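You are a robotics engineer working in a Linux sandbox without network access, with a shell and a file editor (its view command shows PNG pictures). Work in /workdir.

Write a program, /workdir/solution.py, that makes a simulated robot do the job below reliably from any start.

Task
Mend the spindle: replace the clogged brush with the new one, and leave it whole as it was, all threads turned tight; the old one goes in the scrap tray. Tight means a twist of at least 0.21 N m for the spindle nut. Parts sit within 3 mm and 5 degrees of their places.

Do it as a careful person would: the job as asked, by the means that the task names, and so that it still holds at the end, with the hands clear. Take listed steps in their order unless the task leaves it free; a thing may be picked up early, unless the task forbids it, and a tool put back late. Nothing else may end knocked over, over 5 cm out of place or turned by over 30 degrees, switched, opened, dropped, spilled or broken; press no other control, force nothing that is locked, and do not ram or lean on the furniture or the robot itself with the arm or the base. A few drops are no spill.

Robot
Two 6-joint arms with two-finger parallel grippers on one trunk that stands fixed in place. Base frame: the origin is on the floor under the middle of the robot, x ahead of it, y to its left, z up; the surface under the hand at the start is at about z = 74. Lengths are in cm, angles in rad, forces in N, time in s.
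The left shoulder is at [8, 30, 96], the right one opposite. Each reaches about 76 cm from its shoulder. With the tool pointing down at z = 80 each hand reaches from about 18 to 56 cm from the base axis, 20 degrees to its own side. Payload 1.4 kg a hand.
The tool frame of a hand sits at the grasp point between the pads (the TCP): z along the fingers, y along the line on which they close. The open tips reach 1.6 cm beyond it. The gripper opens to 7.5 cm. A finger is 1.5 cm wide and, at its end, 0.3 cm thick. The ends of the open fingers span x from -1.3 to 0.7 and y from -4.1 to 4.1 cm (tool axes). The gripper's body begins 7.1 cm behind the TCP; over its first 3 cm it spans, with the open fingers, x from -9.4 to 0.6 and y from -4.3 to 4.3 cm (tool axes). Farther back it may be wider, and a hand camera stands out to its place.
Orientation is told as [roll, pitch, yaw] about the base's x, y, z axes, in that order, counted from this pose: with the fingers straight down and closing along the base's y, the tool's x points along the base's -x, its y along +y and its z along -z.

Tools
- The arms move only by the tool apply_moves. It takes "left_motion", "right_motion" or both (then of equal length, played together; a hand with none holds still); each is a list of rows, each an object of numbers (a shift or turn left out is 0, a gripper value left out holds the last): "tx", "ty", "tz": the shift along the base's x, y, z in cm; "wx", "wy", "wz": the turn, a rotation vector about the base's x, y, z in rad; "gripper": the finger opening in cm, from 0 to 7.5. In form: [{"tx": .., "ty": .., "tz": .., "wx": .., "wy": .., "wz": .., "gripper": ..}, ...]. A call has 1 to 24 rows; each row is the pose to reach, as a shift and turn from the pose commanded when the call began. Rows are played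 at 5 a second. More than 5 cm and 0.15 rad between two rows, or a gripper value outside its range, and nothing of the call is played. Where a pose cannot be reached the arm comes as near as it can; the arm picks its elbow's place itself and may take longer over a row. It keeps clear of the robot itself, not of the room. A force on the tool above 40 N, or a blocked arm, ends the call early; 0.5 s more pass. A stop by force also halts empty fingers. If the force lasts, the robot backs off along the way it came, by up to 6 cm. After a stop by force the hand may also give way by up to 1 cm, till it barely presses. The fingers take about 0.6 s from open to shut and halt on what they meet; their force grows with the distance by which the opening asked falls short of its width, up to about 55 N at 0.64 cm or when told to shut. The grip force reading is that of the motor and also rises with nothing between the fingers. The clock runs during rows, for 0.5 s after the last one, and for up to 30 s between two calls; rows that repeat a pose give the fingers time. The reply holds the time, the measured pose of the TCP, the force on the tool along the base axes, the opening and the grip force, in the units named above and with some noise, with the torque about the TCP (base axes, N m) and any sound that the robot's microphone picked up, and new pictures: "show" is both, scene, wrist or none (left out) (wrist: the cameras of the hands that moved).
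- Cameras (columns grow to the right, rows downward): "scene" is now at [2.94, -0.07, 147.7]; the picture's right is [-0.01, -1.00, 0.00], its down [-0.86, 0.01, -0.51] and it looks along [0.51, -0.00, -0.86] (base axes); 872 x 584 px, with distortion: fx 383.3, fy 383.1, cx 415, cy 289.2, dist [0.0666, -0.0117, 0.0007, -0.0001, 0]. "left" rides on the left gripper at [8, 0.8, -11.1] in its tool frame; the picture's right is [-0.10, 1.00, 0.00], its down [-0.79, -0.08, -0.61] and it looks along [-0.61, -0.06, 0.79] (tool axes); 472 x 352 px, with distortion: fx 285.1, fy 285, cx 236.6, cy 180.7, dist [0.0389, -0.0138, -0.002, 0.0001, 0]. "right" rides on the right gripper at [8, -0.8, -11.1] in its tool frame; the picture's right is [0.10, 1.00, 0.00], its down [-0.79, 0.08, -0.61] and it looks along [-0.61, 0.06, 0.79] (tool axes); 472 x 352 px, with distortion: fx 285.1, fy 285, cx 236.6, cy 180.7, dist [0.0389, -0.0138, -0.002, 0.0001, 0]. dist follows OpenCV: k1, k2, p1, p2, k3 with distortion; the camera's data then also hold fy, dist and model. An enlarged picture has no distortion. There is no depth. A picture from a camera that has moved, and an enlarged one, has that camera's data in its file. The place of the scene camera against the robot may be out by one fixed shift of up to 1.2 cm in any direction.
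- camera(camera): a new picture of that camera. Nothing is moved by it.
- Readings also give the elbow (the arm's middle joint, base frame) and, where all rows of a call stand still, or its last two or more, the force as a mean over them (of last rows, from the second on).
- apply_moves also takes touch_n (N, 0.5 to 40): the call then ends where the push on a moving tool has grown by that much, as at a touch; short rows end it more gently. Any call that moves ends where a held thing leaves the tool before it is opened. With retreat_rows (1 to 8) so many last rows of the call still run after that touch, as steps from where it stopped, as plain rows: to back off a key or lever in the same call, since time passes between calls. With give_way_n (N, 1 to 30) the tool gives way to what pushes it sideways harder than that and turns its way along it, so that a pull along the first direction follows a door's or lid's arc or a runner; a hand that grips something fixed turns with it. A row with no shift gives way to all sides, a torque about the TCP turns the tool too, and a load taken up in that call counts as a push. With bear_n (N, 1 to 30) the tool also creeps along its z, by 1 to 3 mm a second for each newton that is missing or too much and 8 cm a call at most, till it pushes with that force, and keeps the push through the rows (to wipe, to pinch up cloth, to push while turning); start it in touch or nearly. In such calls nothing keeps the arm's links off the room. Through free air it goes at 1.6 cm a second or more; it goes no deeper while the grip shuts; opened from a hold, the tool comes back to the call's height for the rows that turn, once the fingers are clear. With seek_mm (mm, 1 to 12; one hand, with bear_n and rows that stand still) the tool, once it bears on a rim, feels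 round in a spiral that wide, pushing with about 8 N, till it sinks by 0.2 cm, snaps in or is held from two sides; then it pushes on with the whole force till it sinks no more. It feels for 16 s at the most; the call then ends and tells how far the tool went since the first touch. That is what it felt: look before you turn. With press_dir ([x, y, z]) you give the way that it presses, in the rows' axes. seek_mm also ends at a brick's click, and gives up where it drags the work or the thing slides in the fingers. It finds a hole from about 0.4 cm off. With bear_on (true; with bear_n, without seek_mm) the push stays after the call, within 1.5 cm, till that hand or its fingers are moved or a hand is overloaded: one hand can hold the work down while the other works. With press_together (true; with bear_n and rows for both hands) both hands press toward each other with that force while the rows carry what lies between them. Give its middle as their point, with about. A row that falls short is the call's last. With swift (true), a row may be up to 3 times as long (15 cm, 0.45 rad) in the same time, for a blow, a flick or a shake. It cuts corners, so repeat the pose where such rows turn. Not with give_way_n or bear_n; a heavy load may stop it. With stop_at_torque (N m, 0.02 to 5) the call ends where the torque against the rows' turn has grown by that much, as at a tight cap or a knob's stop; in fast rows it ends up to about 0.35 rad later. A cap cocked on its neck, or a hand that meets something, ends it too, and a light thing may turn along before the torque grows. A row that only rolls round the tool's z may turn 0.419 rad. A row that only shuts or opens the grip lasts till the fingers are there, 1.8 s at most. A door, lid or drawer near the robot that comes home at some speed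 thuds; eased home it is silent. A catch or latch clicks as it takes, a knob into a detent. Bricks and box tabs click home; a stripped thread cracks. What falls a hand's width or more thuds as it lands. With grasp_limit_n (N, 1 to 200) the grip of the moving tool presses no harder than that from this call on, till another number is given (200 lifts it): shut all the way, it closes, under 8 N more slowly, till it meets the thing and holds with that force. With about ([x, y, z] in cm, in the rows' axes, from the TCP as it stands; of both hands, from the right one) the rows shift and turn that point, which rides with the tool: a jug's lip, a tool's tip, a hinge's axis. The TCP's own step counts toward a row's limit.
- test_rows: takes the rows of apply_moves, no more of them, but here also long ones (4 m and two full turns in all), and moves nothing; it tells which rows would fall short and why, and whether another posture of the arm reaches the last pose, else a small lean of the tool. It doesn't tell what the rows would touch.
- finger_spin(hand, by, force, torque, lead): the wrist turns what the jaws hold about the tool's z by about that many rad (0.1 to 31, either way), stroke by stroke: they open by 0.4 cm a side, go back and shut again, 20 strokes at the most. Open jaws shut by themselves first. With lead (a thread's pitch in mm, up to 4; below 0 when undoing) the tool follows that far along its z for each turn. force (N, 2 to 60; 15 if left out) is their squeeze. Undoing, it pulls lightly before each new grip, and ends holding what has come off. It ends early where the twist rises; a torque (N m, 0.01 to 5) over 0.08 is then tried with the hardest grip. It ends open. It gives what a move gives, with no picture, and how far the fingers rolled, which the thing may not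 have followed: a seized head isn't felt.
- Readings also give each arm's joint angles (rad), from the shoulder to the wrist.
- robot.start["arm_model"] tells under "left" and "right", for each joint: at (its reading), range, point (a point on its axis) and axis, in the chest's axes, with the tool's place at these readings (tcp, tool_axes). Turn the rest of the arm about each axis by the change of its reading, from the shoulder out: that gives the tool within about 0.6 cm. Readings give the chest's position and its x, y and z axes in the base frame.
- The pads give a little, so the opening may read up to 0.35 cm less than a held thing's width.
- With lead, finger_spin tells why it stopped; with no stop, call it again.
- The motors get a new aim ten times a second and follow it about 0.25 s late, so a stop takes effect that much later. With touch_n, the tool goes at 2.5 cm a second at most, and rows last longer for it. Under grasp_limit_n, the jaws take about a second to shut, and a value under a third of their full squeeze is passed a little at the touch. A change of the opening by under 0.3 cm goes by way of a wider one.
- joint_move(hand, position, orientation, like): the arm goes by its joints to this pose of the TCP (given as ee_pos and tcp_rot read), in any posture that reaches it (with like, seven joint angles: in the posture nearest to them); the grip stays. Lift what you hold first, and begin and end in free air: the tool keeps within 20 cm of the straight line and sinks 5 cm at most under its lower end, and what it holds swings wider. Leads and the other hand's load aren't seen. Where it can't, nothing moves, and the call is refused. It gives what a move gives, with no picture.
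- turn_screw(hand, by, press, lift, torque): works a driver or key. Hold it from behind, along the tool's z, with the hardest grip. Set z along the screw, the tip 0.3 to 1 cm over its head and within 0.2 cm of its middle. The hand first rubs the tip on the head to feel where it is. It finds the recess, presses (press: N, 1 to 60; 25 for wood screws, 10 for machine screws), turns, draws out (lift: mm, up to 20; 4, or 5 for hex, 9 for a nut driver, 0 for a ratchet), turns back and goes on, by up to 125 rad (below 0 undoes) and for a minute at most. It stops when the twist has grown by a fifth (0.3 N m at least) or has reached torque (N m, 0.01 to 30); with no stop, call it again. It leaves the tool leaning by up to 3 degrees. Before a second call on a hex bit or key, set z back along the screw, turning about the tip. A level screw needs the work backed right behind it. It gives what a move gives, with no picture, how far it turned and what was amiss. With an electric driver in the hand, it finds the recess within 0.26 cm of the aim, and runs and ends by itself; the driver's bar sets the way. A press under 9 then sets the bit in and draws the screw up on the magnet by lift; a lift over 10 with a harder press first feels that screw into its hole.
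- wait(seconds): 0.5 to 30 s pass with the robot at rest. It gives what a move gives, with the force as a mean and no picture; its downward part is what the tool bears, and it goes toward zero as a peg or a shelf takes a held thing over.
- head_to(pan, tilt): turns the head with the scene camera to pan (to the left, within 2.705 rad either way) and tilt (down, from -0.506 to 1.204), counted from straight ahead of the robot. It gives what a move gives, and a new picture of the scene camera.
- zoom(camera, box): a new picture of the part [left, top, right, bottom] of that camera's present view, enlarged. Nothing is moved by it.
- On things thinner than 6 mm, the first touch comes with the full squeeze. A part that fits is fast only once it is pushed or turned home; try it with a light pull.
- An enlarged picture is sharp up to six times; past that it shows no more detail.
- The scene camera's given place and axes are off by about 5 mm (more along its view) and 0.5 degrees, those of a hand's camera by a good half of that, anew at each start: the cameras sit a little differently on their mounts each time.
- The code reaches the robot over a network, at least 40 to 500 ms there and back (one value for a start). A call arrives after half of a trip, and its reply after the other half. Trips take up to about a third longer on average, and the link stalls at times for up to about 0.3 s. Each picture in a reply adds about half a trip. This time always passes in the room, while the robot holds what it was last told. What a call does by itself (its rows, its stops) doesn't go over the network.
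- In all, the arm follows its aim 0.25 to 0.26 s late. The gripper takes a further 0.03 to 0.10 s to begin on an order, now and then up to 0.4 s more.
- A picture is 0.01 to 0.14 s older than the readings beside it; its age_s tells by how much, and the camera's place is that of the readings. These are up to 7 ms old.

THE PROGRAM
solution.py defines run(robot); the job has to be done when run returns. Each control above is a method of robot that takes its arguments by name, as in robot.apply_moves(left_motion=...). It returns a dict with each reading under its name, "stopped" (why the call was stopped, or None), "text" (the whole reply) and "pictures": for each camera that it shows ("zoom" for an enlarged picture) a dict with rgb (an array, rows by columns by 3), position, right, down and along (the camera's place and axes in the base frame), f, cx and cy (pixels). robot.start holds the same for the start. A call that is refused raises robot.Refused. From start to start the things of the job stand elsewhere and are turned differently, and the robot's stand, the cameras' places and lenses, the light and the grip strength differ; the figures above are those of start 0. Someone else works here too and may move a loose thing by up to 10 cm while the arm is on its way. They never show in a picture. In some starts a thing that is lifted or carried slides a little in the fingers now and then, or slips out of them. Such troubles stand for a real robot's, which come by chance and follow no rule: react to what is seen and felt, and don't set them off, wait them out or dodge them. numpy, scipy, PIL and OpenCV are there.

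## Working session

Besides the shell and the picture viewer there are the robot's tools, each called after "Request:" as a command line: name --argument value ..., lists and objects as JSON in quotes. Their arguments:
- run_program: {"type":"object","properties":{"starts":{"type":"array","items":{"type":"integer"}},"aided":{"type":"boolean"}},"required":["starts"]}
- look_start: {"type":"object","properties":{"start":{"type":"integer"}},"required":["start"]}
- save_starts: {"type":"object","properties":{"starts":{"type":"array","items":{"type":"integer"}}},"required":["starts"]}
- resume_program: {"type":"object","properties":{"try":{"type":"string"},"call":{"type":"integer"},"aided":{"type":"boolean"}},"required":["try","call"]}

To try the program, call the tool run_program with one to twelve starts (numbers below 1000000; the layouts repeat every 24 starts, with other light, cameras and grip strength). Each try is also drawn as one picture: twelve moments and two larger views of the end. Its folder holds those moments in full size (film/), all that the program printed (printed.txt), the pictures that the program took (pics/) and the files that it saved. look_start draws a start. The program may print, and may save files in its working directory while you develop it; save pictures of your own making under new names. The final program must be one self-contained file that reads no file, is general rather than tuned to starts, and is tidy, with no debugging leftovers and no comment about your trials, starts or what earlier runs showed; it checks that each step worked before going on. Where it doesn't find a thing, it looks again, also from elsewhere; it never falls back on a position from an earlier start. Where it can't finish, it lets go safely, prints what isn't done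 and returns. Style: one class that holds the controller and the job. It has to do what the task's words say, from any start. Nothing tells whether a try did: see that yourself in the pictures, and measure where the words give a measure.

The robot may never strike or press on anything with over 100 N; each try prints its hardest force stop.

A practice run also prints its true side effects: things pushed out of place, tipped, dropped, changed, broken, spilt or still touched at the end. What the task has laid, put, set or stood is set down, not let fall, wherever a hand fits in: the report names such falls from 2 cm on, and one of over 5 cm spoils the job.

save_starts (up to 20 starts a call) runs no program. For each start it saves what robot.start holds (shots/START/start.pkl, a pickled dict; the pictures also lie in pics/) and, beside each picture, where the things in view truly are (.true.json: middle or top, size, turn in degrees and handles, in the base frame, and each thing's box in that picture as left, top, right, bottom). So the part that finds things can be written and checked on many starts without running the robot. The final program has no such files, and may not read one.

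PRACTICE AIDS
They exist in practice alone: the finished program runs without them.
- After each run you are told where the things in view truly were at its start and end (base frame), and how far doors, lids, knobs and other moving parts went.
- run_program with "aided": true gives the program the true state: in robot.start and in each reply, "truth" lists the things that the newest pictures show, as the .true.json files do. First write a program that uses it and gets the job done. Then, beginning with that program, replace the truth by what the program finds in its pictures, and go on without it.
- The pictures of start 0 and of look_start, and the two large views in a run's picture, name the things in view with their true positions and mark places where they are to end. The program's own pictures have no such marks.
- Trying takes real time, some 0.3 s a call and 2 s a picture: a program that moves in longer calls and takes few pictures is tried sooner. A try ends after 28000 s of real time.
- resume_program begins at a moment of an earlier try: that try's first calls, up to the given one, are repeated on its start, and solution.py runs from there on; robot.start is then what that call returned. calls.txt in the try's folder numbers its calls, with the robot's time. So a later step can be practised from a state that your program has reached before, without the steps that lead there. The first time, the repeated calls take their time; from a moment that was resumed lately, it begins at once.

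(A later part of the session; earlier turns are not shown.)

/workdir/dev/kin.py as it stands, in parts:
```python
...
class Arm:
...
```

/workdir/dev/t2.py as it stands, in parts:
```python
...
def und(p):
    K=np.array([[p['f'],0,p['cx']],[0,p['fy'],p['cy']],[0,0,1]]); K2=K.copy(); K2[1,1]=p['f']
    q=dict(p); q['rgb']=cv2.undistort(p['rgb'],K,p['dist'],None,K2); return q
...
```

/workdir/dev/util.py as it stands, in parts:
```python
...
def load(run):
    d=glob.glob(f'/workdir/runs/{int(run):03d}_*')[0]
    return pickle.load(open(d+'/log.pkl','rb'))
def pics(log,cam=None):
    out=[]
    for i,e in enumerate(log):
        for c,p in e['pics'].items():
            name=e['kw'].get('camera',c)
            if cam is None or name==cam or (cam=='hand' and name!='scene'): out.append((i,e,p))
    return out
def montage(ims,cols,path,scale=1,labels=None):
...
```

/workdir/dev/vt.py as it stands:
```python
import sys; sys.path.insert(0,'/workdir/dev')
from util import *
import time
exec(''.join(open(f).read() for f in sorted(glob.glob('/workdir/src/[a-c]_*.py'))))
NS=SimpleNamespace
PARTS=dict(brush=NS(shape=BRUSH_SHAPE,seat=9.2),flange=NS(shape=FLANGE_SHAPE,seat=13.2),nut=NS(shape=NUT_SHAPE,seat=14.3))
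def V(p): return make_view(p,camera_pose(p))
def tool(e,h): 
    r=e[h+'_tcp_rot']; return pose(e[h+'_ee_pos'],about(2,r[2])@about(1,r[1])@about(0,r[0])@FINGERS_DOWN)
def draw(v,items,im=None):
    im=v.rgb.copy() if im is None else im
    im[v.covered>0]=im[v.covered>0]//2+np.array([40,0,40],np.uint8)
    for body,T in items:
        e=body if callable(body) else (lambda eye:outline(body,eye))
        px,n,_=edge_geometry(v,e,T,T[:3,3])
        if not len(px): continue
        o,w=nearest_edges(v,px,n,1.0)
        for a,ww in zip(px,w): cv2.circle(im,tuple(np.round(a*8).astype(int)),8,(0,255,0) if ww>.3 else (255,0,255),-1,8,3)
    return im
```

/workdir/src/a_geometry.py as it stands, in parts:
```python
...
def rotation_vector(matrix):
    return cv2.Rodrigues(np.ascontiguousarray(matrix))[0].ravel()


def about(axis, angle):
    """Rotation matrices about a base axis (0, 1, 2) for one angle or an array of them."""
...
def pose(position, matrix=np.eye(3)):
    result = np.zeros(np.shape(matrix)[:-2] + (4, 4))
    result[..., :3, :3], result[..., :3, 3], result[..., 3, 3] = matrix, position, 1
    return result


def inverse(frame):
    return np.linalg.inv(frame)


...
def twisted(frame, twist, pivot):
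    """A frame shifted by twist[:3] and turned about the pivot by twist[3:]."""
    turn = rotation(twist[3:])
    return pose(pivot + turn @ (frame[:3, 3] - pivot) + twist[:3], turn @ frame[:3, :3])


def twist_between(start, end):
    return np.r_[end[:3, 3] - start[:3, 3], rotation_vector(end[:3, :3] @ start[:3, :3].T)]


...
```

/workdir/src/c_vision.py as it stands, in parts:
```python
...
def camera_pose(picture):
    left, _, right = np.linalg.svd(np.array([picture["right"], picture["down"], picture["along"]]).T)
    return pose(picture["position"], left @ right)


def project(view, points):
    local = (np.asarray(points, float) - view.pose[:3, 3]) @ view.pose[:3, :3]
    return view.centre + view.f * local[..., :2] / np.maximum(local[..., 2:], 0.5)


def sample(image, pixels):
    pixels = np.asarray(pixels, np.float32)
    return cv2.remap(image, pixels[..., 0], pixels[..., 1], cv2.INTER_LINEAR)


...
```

View /workdir/view/a.png

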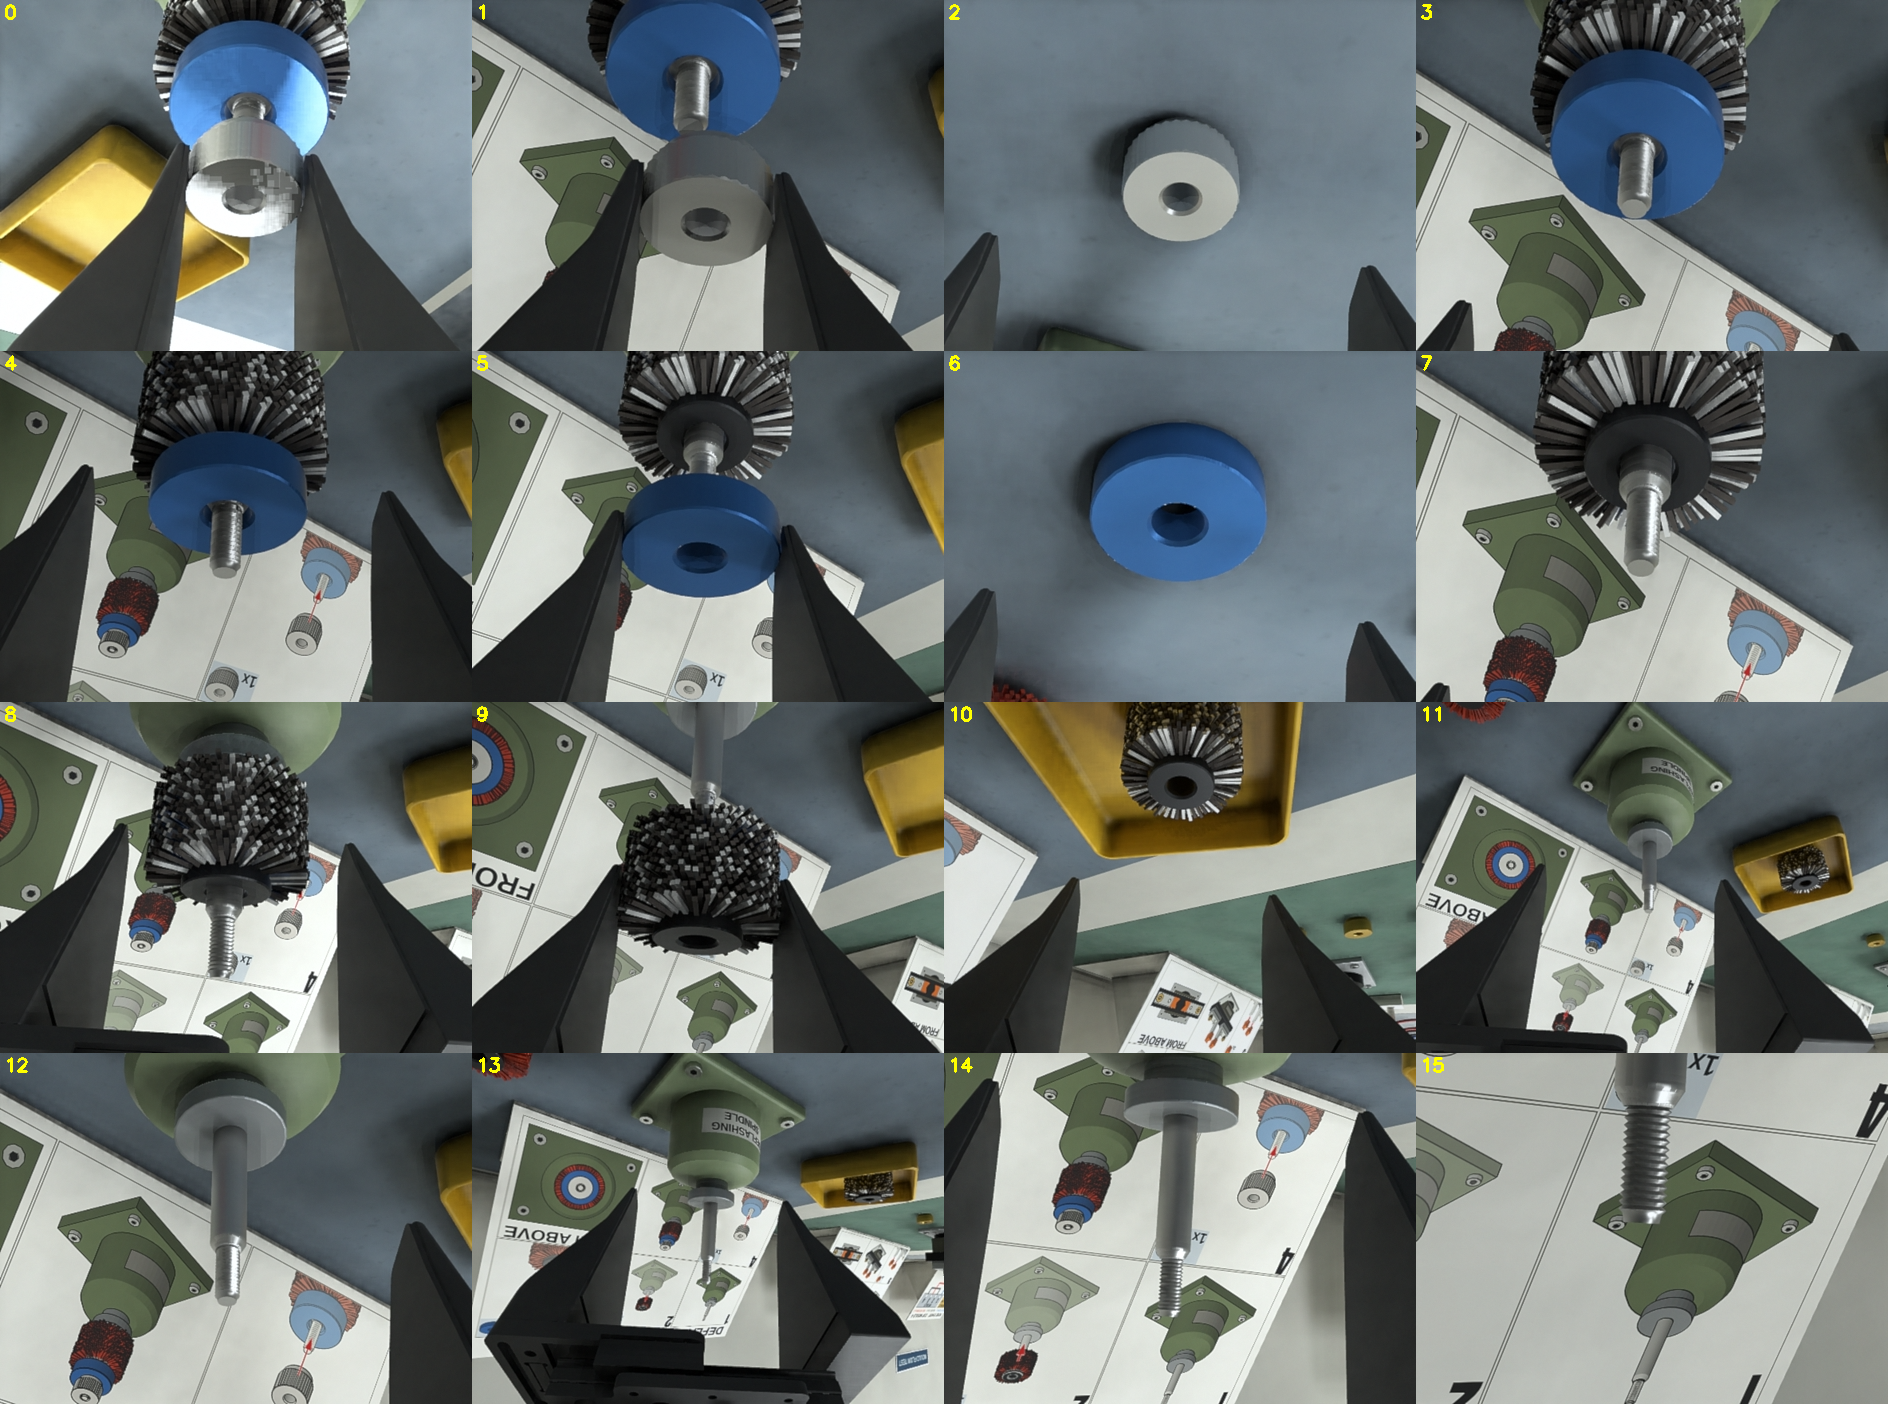

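```bash
cd /workdir && cat > dev/lay.py <<'EOF'
import json,glob,numpy as np
def truth(i):
    d={}
    for f in glob.glob(f'/workdir/shots/{i}/pics/*.true.json'):
        for t in json.load(open(f))['things']: d[t['name']]=t
    return d
if __name__=='__main__':
  for i in range(24):
    d=truth(i)
    for j in (i+24,):
        for k,v in truth(j).items(): d.setdefault(k,v)
    g=lambda n:(d[n]['centre'][:2],d[n]['yaw']) if n in d else None
    S=np.array(d['spindle nut']['centre'][:2]) if 'spindle nut' in d else None
    r=lambda n:'L%.0f R%.0f'%tuple(np.hypot(*(np.array(d[n]['centre'][:2])-[6,y])) for y in (30,-30)) if n in d else ''
    print(i,'S',S,r('spindle nut'),'| brush',g('new brush'),r('new brush'),'| tray',g('scrap tray'),r('scrap tray'),'| leaf',g('leaflet'),d['leaflet']['size'] if 'leaflet' in d else '')
EOF
python dev/lay.py
```

```text
0 S [44.3 -6. ] L53 R45 | brush ([44.6, -22.9], 61.0) L65 R39 | tray ([42.8, 16.6], -110.0) L39 R59 | leaf ([66.6, -0.6], -93.0) [42.0, 19.3, 26.5]
1 S [44.3 -1. ] L49 R48 | brush ([33.4, -19.4], -136.0) L56 R29 | tray ([30.1, 15.2], -117.0) L28 R51 | leaf ([65.3, 4.3], -88.0) [42.0, 19.3, 26.5]
2 S [49.3  9. ] L48 R58 | brush ([29.0, -0.9], -81.0) L39 R37 | tray ([47.3, 24.8], -81.0) L42 R69 | leaf ([71.1, 13.1], -83.0) [42.0, 19.3, 26.5]
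3 S [ 39.3 -11. ] L53 R38 | brush ([47.4, -21.3], 13.0) L66 R42 | tray ([33.9, 11.5], -117.0) L33 R50 | leaf ([67.2, 63.0], -90.0) [42.0, 19.3, 26.5]
4 S [44.3 -6. ] L53 R45 | brush ([31.2, -15.0], -98.0) L52 R29 | tray ([35.0, 13.3], -58.0) L33 R52 | leaf ([65.5, -2.0], -100.0) [42.0, 19.3, 26.5]
5 S [44.3 -1. ] L49 R48 | brush ([41.3, -11.2], -173.0) L54 R40 | tray ([37.9, 14.2], -88.0) L36 R55 | leaf ([65.3, -1.5], -108.0) [42.0, 19.3, 26.5]
6 S [39.3  4. ] L42 R48 | brush ([39.4, -11.8], -140.0) L54 R38 | tray ([38.3, 20.2], -71.0) L34 R60 | leaf ([62.9, 6.0], -104.0) [42.0, 19.3, 26.5]
7 S [39.3  4. ] L42 R48 | brush ([42.4, -16.3], -101.0) L59 R39 | tray ([24.5, 19.7], -64.0) L21 R53 | leaf ([57.6, 14.0], -83.0) [42.0, 19.3, 26.5]
8 S [44.3 -6. ] L53 R45 | brush ([41.7, -16.6], 64.0) L59 R38 | tray ([32.6, 8.2], -127.0) L34 R47 | leaf ([68.6, -10.2], -84.0) [42.0, 19.3, 26.5]
9 S [49.3  9. ] L48 R58 | brush ([41.0, -9.8], 13.0) L53 R40 | tray ([37.0, 26.7], -91.0) L31 R65 | leaf ([67.7, 13.8], -94.0) [42.0, 19.3, 26.5]
10 S [44.3 -1. ] L49 R48 | brush ([51.8, 9.5], 54.0) L50 R60 | tray ([34.8, -16.1], 136.0) L54 R32 | leaf ([70.0, 1.0], -94.0) [42.0, 19.3, 26.5]
11 S [39.3  4. ] L42 R48 | brush ([40.0, -19.4], 162.0) L60 R36 | tray ([37.4, 22.5], -86.0) L32 R61 | leaf ([61.1, -2.8], -97.0) [42.0, 19.3, 26.5]
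12 S [44.3 -1. ] L49 R48 | brush ([45.2, -21.4], 92.0) L65 R40 | tray ([30.4, 8.6], -86.0) L32 R46 | leaf ([64.0, 3.9], -79.0) [42.0, 19.3, 26.5]
13 S [39.3 -6. ] L49 R41 | brush ([33.5, -20.4], -68.0) L57 R29 | tray ([33.5, 14.3], -72.0) L32 R52 | leaf ([57.7, -14.6], -94.0) [42.0, 19.3, 26.5]
14 S [39.3  4. ] L42 R48 | brush ([36.5, -15.5], 15.0) L55 R34 | tray ([25.8, 16.5], -109.0) L24 R51 | leaf ([59.2, 7.2], -84.0) [42.0, 19.3, 26.5]
15 S [44.3 -1. ] L49 R48 | brush ([33.3, -13.7], 104.0) L52 R32 | tray ([35.2, 13.5], -83.0) L34 R52 | leaf ([62.5, -12.2], -91.0) [42.0, 19.3, 26.5]
16 S [44.3  4. ] L46 R51 | brush ([33.0, -7.3], -31.0) L46 R35 | tray ([46.5, 24.5], -109.0) L41 R68 | leaf ([70.4, 5.8], -94.0) [42.0, 19.3, 26.5]
17 S [49.3  9. ] L48 R58 | brush ([46.1, -4.7], -66.0) L53 R47 | tray ([51.3, 25.8], -81.0) L45 R72 | leaf ([71.3, -0.4], -88.0) [42.0, 19.3, 26.5]
18 S [39.3 -1. ] L45 R44 | brush ([47.9, 2.6], -165.0) L50 R53 | tray ([23.8, 9.6], -65.0) L27 R43 | leaf ([65.5, 3.3], -95.0) [42.0, 19.3, 26.5]
19 S [49.3  9. ] L48 R58 | brush ([49.3, -19.6], -14.0) L66 R45 | tray ([46.8, 27.4], -97.0) L41 R70 | leaf ([67.9, 9.2], -93.0) [42.0, 19.3, 26.5]
20 S [49.3  9. ] L48 R58 | brush ([41.0, -1.4], 104.0) L47 R45 | tray ([48.4, 29.8], -108.0) L42 R73 | leaf ([69.9, 11.6], -88.0) [42.0, 19.3, 26.5]
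21 S [44.3  4. ] L46 R51 | brush ([35.7, -12.3], -146.0) L52 R35 | tray ([42.2, 21.7], -59.0) L37 R63 | leaf ([66.9, -5.9], -97.0) [42.0, 19.3, 26.5]
22 S [44.3 -6. ] L53 R45 | brush ([33.8, -22.7], -167.0) L60 R29 | tray ([38.2, 11.6], -97.0) L37 R53 | leaf ([67.2, -17.3], -82.0) [42.0, 19.3, 26.5]
23 S [44.3 -6. ] L53 R45 | brush ([41.7, -22.4], 39.0) L63 R36 | tray ([29.3, 0.7], -125.0) L37 R39 | leaf ([65.4, -12.4], -97.0) [42.0, 19.3, 26.5]
```

```bash
cd /workdir && cat > dev/t5.py <<'EOF'
from vt import *
for i,e,p in pics(load(8),'hand')[:16]:
    M=inverse(tool(e,'right'))@camera_pose(p); print(p['f'],p['cx'],p['cy'],M[:3,3],rotation_vector(M[:3,:3]),p['rgb'].shape,e['kw']['box'],p.get('age_s'))
import lay
for i in range(24):
    for f in glob.glob(f'shots/{i}/pics/*scene*.true.json'):
        print(i,[(t['centre'][:2],t['yaw']) for t in json.load(open(f))['things'] if t['name']=='leaflet'])
ims=[]
for i in (2,3,7,10,13,17,18,19,22):
    s=pickle.load(open(f'shots/{i}/start.pkl','rb')); ims.append(s['pictures']['scene']['rgb'])
montage(ims,3,'view/a.png',0.7,labels=(2,3,7,10,13,17,18,19,22))
EOF
python dev/t5.py
```

```text
627.9 242.7 231.2 [  8.009  -0.969 -11.152] [-0.533 -0.482  1.415] (351, 472, 3) [126, 75, 341, 235] 0.116
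713.1 232.5 259.9 [  7.884  -0.838 -11.097] [-0.534 -0.484  1.414] (351, 472, 3) [144, 76, 332, 217] 0.115
718.5 232.5 344.0 [  7.878  -0.752 -11.095] [-0.535 -0.483  1.411] (351, 472, 3) [144, 43, 332, 183] 0.116
715.4 233.7 411.0 [  7.829  -0.83  -11.117] [-0.535 -0.485  1.415] (351, 472, 3) [143, 15, 332, 156] 0.112
570.4 235.2 202.1 [  7.824  -0.937 -11.117] [-0.532 -0.486  1.415] (351, 472, 3) [119, 79, 355, 255] 0.1
571.7 227.2 241.9 [  7.859  -0.866 -11.069] [-0.534 -0.485  1.414] (351, 472, 3) [123, 59, 359, 235] 0.099
718.5 230.0 348.9 [  7.848  -0.752 -11.109] [-0.535 -0.484  1.413] (351, 472, 3) [145, 41, 333, 181] 0.117
719.8 212.5 443.4 [  7.825  -0.811 -11.018] [-0.535 -0.482  1.411] (351, 472, 3) [152, 3, 340, 143] 0.102
430.1 234.6 187.7 [  7.856  -0.837 -11.072] [-0.535 -0.483  1.414] (351, 472, 3) [80, 55, 395, 289] 0.099
431.0 226.5 226.5 [  7.883  -0.816 -11.052] [-0.533 -0.485  1.415] (351, 472, 3) [86, 29, 400, 263] 0.122
375.0 228.5 233.3 [  7.895  -0.897 -11.073] [-0.534 -0.482  1.415] (351, 472, 3) [61, 0, 424, 270] 0.105
345.6 215.6 215.0 [  7.862  -0.775 -11.097] [-0.532 -0.484  1.415] (351, 472, 3) [57, 0, 451, 293] 0.1
858.1 185.4 262.6 [  7.862  -0.775 -11.097] [-0.532 -0.484  1.415] (351, 472, 3) [175, 93, 332, 210] 0.106
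287.9 236.5 179.1 [  7.897  -0.82  -11.027] [-0.534 -0.483  1.414] (351, 472, 3) [0, 0, 472, 352] 0.095
710.2 231.3 135.9 [  7.897  -0.82  -11.027] [-0.534 -0.483  1.414] (351, 472, 3) [144, 126, 333, 267] 0.101
1431.9 238.9 -87.2 [  7.897  -0.82  -11.027] [-0.533 -0.483  1.414] (351, 472, 3) [189, 198, 283, 268] 0.098
0 [([66.6, -0.6], -93.0)]
1 [([65.3, 4.3], -88.0)]
2 [([71.1, 13.1], -83.0)]
3 [([65.0, -23.4], -90.0), ([67.2, 63.0], -90.0)]
4 [([65.5, -2.0], -100.0)]
5 [([65.3, -1.5], -108.0)]
6 [([62.9, 6.0], -104.0)]
7 [([57.6, 14.0], -83.0)]
8 [([68.6, -10.2], -84.0)]
9 [([67.7, 13.8], -94.0)]
10 [([70.0, 1.0], -94.0)]
11 [([61.1, -2.8], -97.0)]
12 [([64.0, 3.9], -79.0)]
13 [([57.7, -14.6], -94.0)]
14 [([59.2, 7.2], -84.0)]
15 [([62.5, -12.2], -91.0)]
16 [([70.4, 5.8], -94.0)]
17 [([71.3, -0.4], -88.0)]
18 [([65.5, 3.3], -95.0)]
19 [([67.9, 9.2], -93.0)]
20 [([69.9, 11.6], -88.0)]
21 [([66.9, -5.9], -97.0)]
22 [([67.2, -17.3], -82.0)]
23 [([65.4, -12.4], -97.0)]
```

View /workdir/view/a.png

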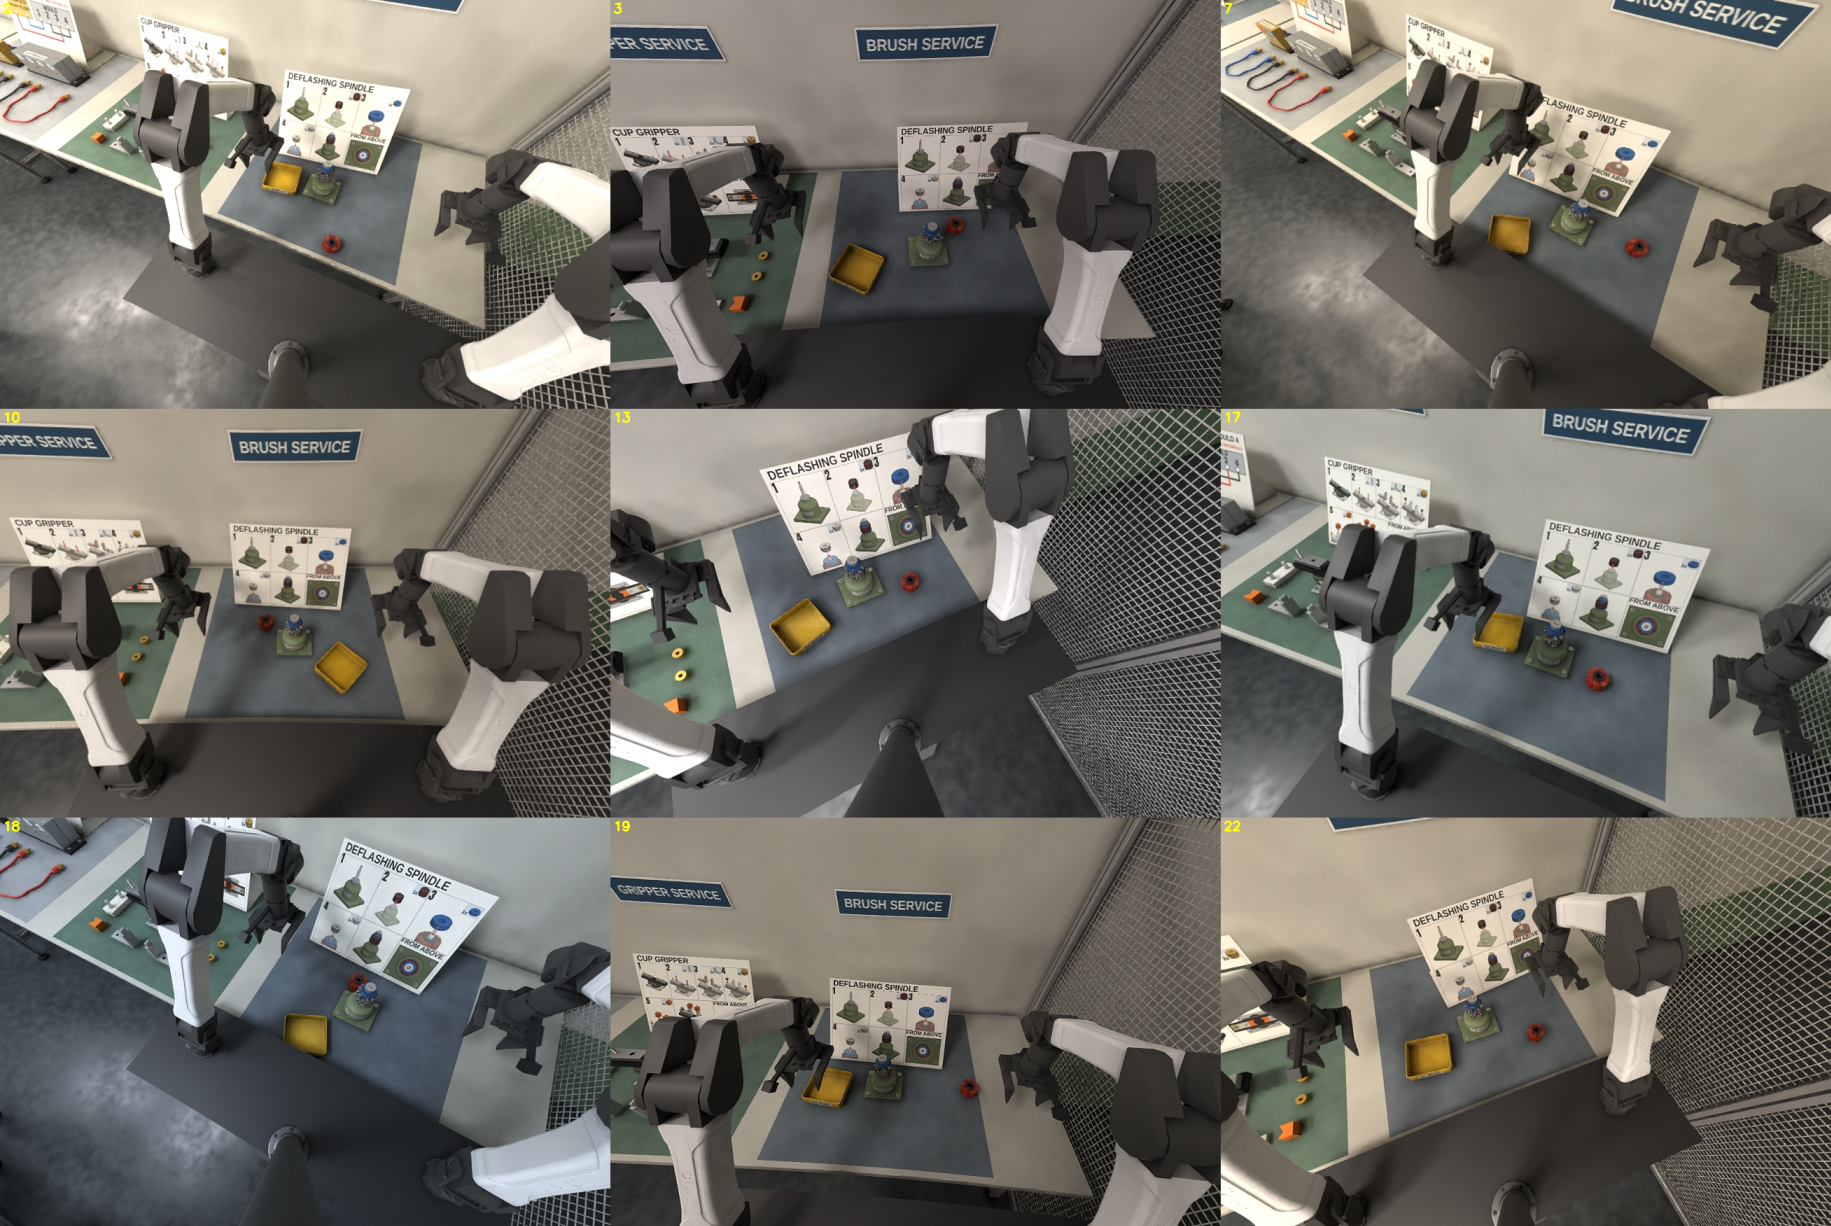

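```bash
cd /workdir && cat > dev/t6.py <<'EOF'
from vt import *
import kin
st=pickle.load(open('shots/0/start.pkl','rb'))
A=kin.Arm(st['arm_model']['right'],np.array(st['chest position']))
def fk(e): 
    p,R=A.fk(np.array(e['right_joint angles'])[A.idx]); return pose(p,R)
print('start',(inverse(tool(st,'right'))@camera_pose(st['pictures']['right']))[:3,3])
for run in (4,8):
  L=load(run)
  for i,e,p in pics(L,'hand')[:16]:
    C=camera_pose(p); nx=L[min(i+1,len(L)-1)]
    print(e['call'],(inverse(tool(e,'right'))@C)[:3,3],(inverse(fk(e))@C)[:3,3],fk(e)[:3,3]-e['right_ee_pos'])
L=load(8)
print(np.array([e['left_ee_pos'] for e in L[:30:3]]))
M=[]
for i in range(40):
    s=pickle.load(open(f'shots/{i}/start.pkl','rb')); M.append((inverse(tool(s,'right'))@camera_pose(s['pictures']['right']))[:3,3])
print(np.array(M)[:12])
EOF
python dev/t6.py
```

```text
start [  7.842  -0.727 -11.128]
zoom [  7.83   -0.81  -11.111] [  7.825  -0.835 -11.107] [-0.031  0.015 -0.009]
zoom [  7.846  -0.772 -11.112] [  7.824  -0.795 -11.089] [-0.006  0.022  0.043]
zoom [  7.85   -0.786 -11.121] [  7.835  -0.776 -11.083] [-0.017 -0.041  0.017]
zoom [  7.879  -0.812 -11.104] [  7.85   -0.838 -11.068] [-0.051 -0.003  0.012]
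zoom [  7.946  -0.933 -11.145] [  7.931  -0.951 -11.148] [-0.011 -0.024 -0.017]
zoom [  7.824  -0.829 -11.117] [  7.827  -0.847 -11.084] [-0.009  0.017  0.038]
zoom [  7.917  -0.656 -11.105] [  7.861  -0.63  -11.083] [-0.063  0.019  0.006]
zoom [  7.841  -0.84  -11.127] [  7.832  -0.796 -11.115] [ 0.014 -0.05   0.006]
zoom [  7.855  -0.829 -11.115] [  7.811  -0.844 -11.116] [-0.05   0.008  0.005]
zoom [  8.009  -0.969 -11.152] [  8.052  -0.953 -11.143] [-0.011  0.027  0.008]
zoom [  7.884  -0.838 -11.097] [  7.853  -0.79  -11.09 ] [ 0.007 -0.061  0.006]
zoom [  7.878  -0.752 -11.095] [  7.858  -0.735 -11.099] [-0.016 -0.03  -0.016]
zoom [  7.829  -0.83  -11.117] [  7.834  -0.855 -11.077] [-0.023  0.013  0.035]
zoom [  7.824  -0.937 -11.117] [  7.827  -0.938 -11.096] [-0.    -0.013  0.015]
zoom [  7.859  -0.866 -11.069] [  7.872  -0.877 -11.024] [0.004 0.027 0.076]
zoom [  7.848  -0.752 -11.109] [  7.823  -0.762 -11.061] [-0.043  0.001  0.037]
zoom [  7.825  -0.811 -11.018] [  7.828  -0.8   -10.976] [-0.023 -0.003  0.035]
zoom [  7.856  -0.837 -11.072] [  7.838  -0.83  -11.036] [-0.052  0.001  0.006]
zoom [  7.883  -0.816 -11.052] [  7.848  -0.815 -11.061] [-0.011 -0.035 -0.03 ]
zoom [  7.895  -0.897 -11.073] [  7.893  -0.86  -11.07 ] [ 0.012 -0.017 -0.001]
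zoom [  7.862  -0.775 -11.097] [  7.853  -0.813 -11.075] [-0.033  0.011  0.006]
zoom [  7.862  -0.775 -11.097] [  7.853  -0.813 -11.075] [-0.033  0.011  0.006]
zoom [  7.897  -0.82  -11.027] [  7.891  -0.837 -11.031] [-0.015  0.019 -0.008]
zoom [  7.897  -0.82  -11.027] [  7.891  -0.837 -11.031] [-0.015  0.019 -0.008]
zoom [  7.897  -0.82  -11.027] [  7.891  -0.837 -11.031] [-0.015  0.019 -0.008]
[[29.9  19.97 97.02]
 [29.9  19.97 97.02]
 [29.9  19.97 97.02]
 [29.9  19.96 97.02]
 [29.9  19.97 97.02]
 [29.9  19.97 97.02]
 [29.9  19.97 97.02]
 [29.9  19.97 97.02]
 [29.9  19.97 97.02]
 [29.9  19.97 97.02]]
[[  7.842  -0.727 -11.128]
 [  7.902  -0.944 -11.121]
 [  8.026  -0.587 -11.147]
 [  8.163  -0.842 -11.153]
 [  7.862  -0.716 -11.186]
 [  8.146  -0.613 -11.148]
 [  7.89   -0.666 -11.137]
 [  8.108  -0.886 -11.139]
 [  8.096  -0.686 -11.156]
 [  8.171  -0.827 -11.152]
 [  8.121  -0.778 -11.157]
 [  8.101  -0.93  -11.15 ]]
```

```bash
cd /workdir && cat > src/d_arm.py <<'EOF'


# ---------------------------------------------------------------------------- arm and hand

UPPER_ARM, FOREARM, WRIST_LINK, SHOULDER_OUT = 26.4, 25.2, 7.4, 2.0
WRIST_POINT = np.array([-4.42, 0.0, -16.62])
FINGERTIP = np.array([-0.05, 0.0, 1.6])
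WIDE_OPEN = 7.5


def posture(base, tools):
    """The arm's posture for tool poses: joint angles, points on the joints' axes, those axes,
    and the slack (rad) to the nearest joint limit, which is below 0 out of reach."""
    turn = tools[..., :3, :3]
    wrist = turn @ WRIST_POINT + tools[..., :3, 3]
    swing = np.arctan2(wrist[..., 1] - base[1], wrist[..., 0] - base[0])
    plane = about(2, swing)
    rest = np.swapaxes(plane, -1, -2) @ turn @ FINGERS_DOWN
    tilt = -np.arctan2(rest[..., 0, 2], rest[..., 2, 2])
    side = -np.arcsin(np.clip(rest[..., 1, 2], -1, 1))
    roll = np.arctan2(rest[..., 1, 0], rest[..., 1, 1])
    link = plane @ about(1, -tilt)
    shoulder = base + SHOULDER_OUT * plane[..., 0]
    knuckle = wrist + WRIST_LINK * link[..., 2]
    out, up = ((knuckle - shoulder) * plane[..., 0]).sum(-1), knuckle[..., 2] - base[2]
    span = np.hypot(out, up)
    bend = np.arccos(np.clip((span ** 2 - UPPER_ARM ** 2 - FOREARM ** 2) / (2 * UPPER_ARM * FOREARM), -1, 1))
    lift = np.arctan2(out, up) - np.arctan2(FOREARM * np.sin(bend), UPPER_ARM + FOREARM * np.cos(bend))
    flex = 2.9 - tilt - lift - bend
    elbow = shoulder + UPPER_ARM * (plane @ about(1, lift))[..., 2]
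    slack = np.min([bend - 0.3, 2.6 - bend, 1.47 - abs(flex), 1.4 - abs(side), 1.98 - abs(roll),
                    1.4 - abs(lift), (out - 12) / 20], axis=0)
    return SimpleNamespace(
        angles=np.stack([swing, lift, bend, flex, side, roll], -1), slack=slack,
        points=np.stack([base + 0 * wrist, shoulder, elbow, knuckle, wrist, wrist], -2),
        axes=np.stack([plane[..., 2]] + 3 * [plane[..., 1]] + [link[..., 0], turn[..., 2]], -2))


def finger_edges(opening):
    """Points and tangents (tool frame) of the fingers' outline as the hand camera sees it."""
    strokes = [((-2.73, 0, -1.5), (-0.64, 0, 1.3), 12), ((-0.25, 0, 1.44), (0.35, 0, 1.44), 4),
               ((0.6, 0.35, 1.3), (0.6, 0.62, -0.2), 8), ((0.6, 0.7, -0.9), (0.6, 1.56, -3.0), 12),
               ((0.5, 0.03, 1.67), (0.5, 0.11, 1.67), 2)]
    points, tangents = [], []
    for side in (-1, 1):
        for start, end, count in strokes:
            start, end = (np.array([start, end]) + [0, opening / 2, 0]) * [1, side, 1]
            points.append(start + (np.arange(count)[:, None] + 0.5) / count * (end - start))
            tangents.append(np.tile((end - start) / np.linalg.norm(end - start), (count, 1)))
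    return np.vstack(points), np.vstack(tangents)


def hand_blocks(opening):
    """Corners (tool frame) of convex blocks that hold the fingers and the gripper's body."""
    levels = [(1.75, -0.5, 0.4), (-0.9, -2.5, 0.85), (-5.2, -5.9, 2.9), (-7.0, -7.2, 2.9)]
    sections = [[(x, opening / 2 + y, z) for x in (back, 0.7) for y in (-0.1, thick)]
                for z, back, thick in levels]
    blocks = [np.array(a + b) * [1, side, 1] for side in (-1, 1) for a, b in zip(sections, sections[1:])]
    return blocks + [np.array([(x, y, z) for x in (-9.4, 0.9) for y in (-6, 6) for z in (-6.8, -8.0)])]


def hand_balls(opening):
    """Balls (x, y, z, radius in the tool frame) that fill out the hand with its camera."""
    finger = [(x, opening / 2 + y, z, radius) for xs, y, z, radius in (
        ((-0.3, 0.35), 0.15, 1.35, 0.3), ((-1.2, 0.2), 0.3, 0.0, 0.4), ((-2.3, -1.0, 0.1), 0.5, -1.5, 0.55),
        ((-3.3, -1.7, -0.2), 0.8, -3.2, 0.9), ((-4.6, -2.6, -0.7), 1.2, -5.3, 1.4)) for x in xs]
    body = [(x, y, -8.6, 1.7) for x in (-7.9, -5.5, -3.2, -0.9) for y in (-4.5, -1.5, 1.5, 4.5)]
    rest = [(-4.4, 0, -13.5, 5.0), (-4.4, 0, -19.0, 5.0), (8, 0, -11.4, 2.4), (4, 0, -12.5, 1.8)]
    return np.vstack([finger, np.array(finger) * [1, -1, 1, 1], body, rest])


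def hand_over(point, heading, tilt):
    """Tool poses with the fingertips at a point, headed that way and tilted ahead from the vertical."""
    turn = about(2, heading) @ about(1, -tilt) @ FINGERS_DOWN
    return pose(point - turn @ FINGERTIP, turn)


def straight(start, end, shares):
    """Poses at these shares of the straight way between two poses."""
    twist = twist_between(start, end)
    return np.array([twisted(start, share * twist, start[:3, 3]) for share in shares])
EOF
cat > dev/t7.py <<'EOF'
from vt import *
exec(open('src/d_arm.py').read())
L=load(6)+load(8)+load(4)
D=[]
for e in L:
    T=tool(e,'right'); p=posture(np.array([6,-30,96.]),T); q=np.array(e['right_joint angles'])[[0,1,3,4,5,6]]
    a=p.angles
    D.append(np.r_[q[0]-a[0],q[1]-a[1],q[2]-a[2],q[3]-a[3],q[4]-np.pi/2+a[4],q[4]-np.pi/2-a[4],q[5]+a[5],q[5]-a[5],p.slack])
D=np.array(D); print(D.mean(0)); print(D.std(0)); print(D.min(0))
for r in (33,41,45,48.2):
  for tilt in (0,8,12,15,20):
    for z in (88.9,91.2,93):
        y=np.radians(np.arange(-120,121,10))
        s=posture(np.array([6,-30,96.]),hand_over(np.array([6+r,-30,z]),y,tilt*DEG)).slack
        print(r,tilt,z,''.join('#' if v>0.1 else '+' if v>0 else '.' for v in s))
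for tilt in (12,15,20,25,30,35,40):
    rs=np.arange(10,70.); 
    for z in (75.2,80,92):
        s=np.array([posture(np.array([6,-30,96.]),hand_over(np.array([6+r,-30,z]),0.,tilt*DEG)).slack for r in rs]); print(tilt,z,rs[s>0][[0,-1]],end='  ')
    print()
EOF
python dev/t7.py
```

```text
[-0.    -0.002  0.243  0.001  0.    -0.003 -0.    -0.014  0.36 ]
[0.001 0.001 0.002 0.001 0.001 0.268 0.001 1.751 0.23 ]
[-0.001 -0.005  0.238 -0.004 -0.002 -0.426 -0.002 -2.758  0.042]
33 0 88.9 +#######################+
33 0 91.2 +#######################+
33 0 93 +#######################+
33 8 88.9 .#######################.
33 8 91.2 .#######################.
33 8 93 .#######################.
33 12 88.9 .+#####################+.
33 12 91.2 .+#####################+.
33 12 93 .+#####################+.
33 15 88.9 .+#####################+.
33 15 91.2 .+#####################+.
33 15 93 .+#####################+.
33 20 88.9 ..#####################..
33 20 91.2 ..#####################..
33 20 93 ..#####################..
41 0 88.9 .#######################.
41 0 91.2 .########+++++++########.
41 0 93 .####++++++...++++++####.
41 8 88.9 .+#####################+.
41 8 91.2 .+#####################+.
41 8 93 .+#####################+.
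41 12 88.9 .+#####################+.
41 12 91.2 .+#####################+.
41 12 93 .++###################++.
41 15 88.9 .+#####################+.
41 15 91.2 .+#####################+.
41 15 93 .++###################++.
41 20 88.9 ..#####################..
41 20 91.2 ..+###################+..
41 20 93 ..++#################++..
45 0 88.9 .#####+++.......+++#####.
45 0 91.2 .##+++.............+++##.
45 0 93 .++...................++.
45 8 88.9 .+#####################+.
45 8 91.2 .++++###############++++.
45 8 93 ....+++++++++++++++++....
45 12 88.9 .+#####################+.
45 12 91.2 ..++#################++..
45 12 93 ....++#############++....
45 15 88.9 .++###################++.
45 15 91.2 ...+#################+...
45 15 93 ....+###############+....
45 20 88.9 ..+###################+..
45 20 91.2 ...+#################+...
45 20 93 ....+###############+....
48.2 0 88.9 .#++.................++#.
48.2 0 91.2 .+.....................+.
48.2 0 93 .........................
48.2 8 88.9 ..+++++++++++++++++++++..
48.2 8 91.2 .........................
48.2 8 93 .........................
48.2 12 88.9 ...++###############++...
48.2 12 91.2 ......++#########++......
48.2 12 93 ........+++++++++........
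48.2 15 88.9 ...++###############++...
48.2 15 91.2 .....+#############+.....
48.2 15 93 ......++#########++......
48.2 20 88.9 ....#################....
48.2 20 91.2 .....###############.....
48.2 20 93 .....+#############+.....
12 75.2 [16. 53.]  12 80 [16. 53.]  12 92 [16. 49.]  
15 75.2 [18. 55.]  15 80 [17. 54.]  15 92 [17. 50.]  
20 75.2 [20. 57.]  20 80 [19. 56.]  20 92 [19. 52.]  
25 75.2 [23. 59.]  25 80 [21. 59.]  25 92 [21. 55.]  
30 75.2 [25. 61.]  30 80 [24. 61.]  30 92 [24. 57.]  
35 75.2 [27. 64.]  35 80 [26. 63.]  35 92 [26. 60.]  
40 75.2 [29. 66.]  40 80 [28. 65.]  40 92 [28. 62.]  
```

```bash
cd /workdir && cat > dev/t8.py <<'EOF'
from t2 import *
import lay
out={}
for i in range(40):
    s=pickle.load(open(f'shots/{i}/start.pkl','rb')); v=V(und(s['pictures']['scene'])); d=lay.truth(i)
    tone=np.log(cv2.GaussianBlur(v.rgb,(0,0),0.7).astype(np.float32)+8)
    g=np.stack(np.meshgrid(np.arange(28,50.),np.arange(-20,20.),[74.]),-1)[:,:,0]
    mat=np.median(sample(tone,project(v,g)).reshape(-1,3),0)
    t=tone-mat; c=np.dstack([t[...,0]-t[...,1],t[...,2]-t[...,1],t[...,1]])
    out.setdefault('matabs',[]).append([mat[0]-mat[1],mat[2]-mat[1],mat[1]])
    def at(n,P): out.setdefault(n,[]).append(np.median(sample(c,project(v,np.array(P,float))[None])[0],0))
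    if 'spindle nut' not in d: continue
    S=np.r_[d['spindle nut']['centre'][:2],0]
    at('plate',S+np.array([[-4.6,y,75] for y in (-2,-1,0,1,2)]))
    at('housing',S+np.array([[-3.5,y,80.6] for y in (-1,0,1)]))
    at('flange',S+np.array([[-2,y,88] for y in (-1,0,1)]))
    at('nut',S+np.array([[0,y,89.9] for y in (-.8,0,.8)]))
    if 'new brush' in d: at('brush',np.r_[d['new brush']['centre'][:2],0]+np.array([[-2.5,y,77] for y in (-1,0,1)]))
    if 'scrap tray' in d: at('tray',np.r_[d['scrap tray']['centre'][:2],0]+np.array([[0,y,74.4] for y in (-1,0,1)]))
    m=sample(c,project(v,g)).reshape(-1,3); out.setdefault('mat10',[]).append(np.percentile(m,20,0)); out.setdefault('mat90',[]).append(np.percentile(m,80,0))
    at('table',S+np.array([[-10,y,74] for y in (-38,-40,-42)]))
for k,a in out.items(): print(k,np.percentile(a,10,0),np.median(a,0),np.percentile(a,90,0))
EOF
python dev/t8.py
```

```text
matabs [-0.118 -0.11   4.344] [-0.065 -0.019  4.514] [-0.018  0.063  4.683]
plate [-0.036 -0.28  -0.277] [-0.029 -0.214  0.031] [-0.011 -0.13   0.14 ]
housing [-0.028 -0.297 -0.004] [-0.02  -0.224  0.317] [-0.005 -0.161  0.4  ]
flange [-0.416  0.014 -0.372] [-0.265  0.333 -0.25 ] [ 0.076  0.46  -0.095]
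nut [ 0.057 -0.107  0.318] [ 0.078 -0.014  0.413] [0.088 0.03  0.495]
brush [ 0.552 -0.33  -0.981] [ 0.982 -0.232 -0.788] [ 1.061 -0.088 -0.587]
tray [ 0.282 -1.212  0.26 ] [ 0.298 -1.093  0.408] [ 0.315 -0.972  0.549]
mat10 [-0.026 -0.278 -0.229] [-0.018 -0.194 -0.173] [-0.012 -0.013 -0.119]
mat90 [0.002 0.009 0.067] [0.019 0.068 0.088] [0.275 0.131 0.141]
table [ 0.077 -0.124  0.31 ] [ 0.09  -0.068  0.379] [0.098 0.013 0.452]
```

```bash
cd /workdir && cat > dev/t9.py <<'EOF'
from t2 import *
ims=[]
for i in (0,2,3,7,10,13,17,18,19,22,23,24):
    s=pickle.load(open(f'shots/{i}/start.pkl','rb')); v=V(und(s['pictures']['scene']))
    y,x=np.meshgrid(np.arange(45,-45,-.25),np.arange(72,12,-.25))
    o=sample(v.rgb,project(v,np.dstack([x,y,0*x+74]))); ims.append(o)
    print(i,o[170,180],o[170,200],o[140,230])
montage(ims,4,'view/a.png')
EOF
python dev/t9.py
```

```text
0 [117 128 137] [106 115 125] [113 124 133]
2 [69 45 39] [72 73 72] [105 111 112]
3 [60 63 67] [56 59 63] [47 49 38]
7 [93 95 94] [88 91 90] [93 95 92]
10 [85 87 88] [84 86 85] [143 104  24]
13 [ 93  99 106] [ 95 102 108] [52 57 50]
17 [ 89  99 104] [ 87  95 101] [84 93 99]
18 [75 86 97] [72 84 97] [72 85 98]
19 [71 73 75] [69 73 75] [66 70 71]
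22 [101 103 102] [85 87 87] [95 97 96]
23 [199 165  46] [175 144  43] [102 118 126]
24 [ 90 101 105] [77 87 91] [ 85  96 100]
```

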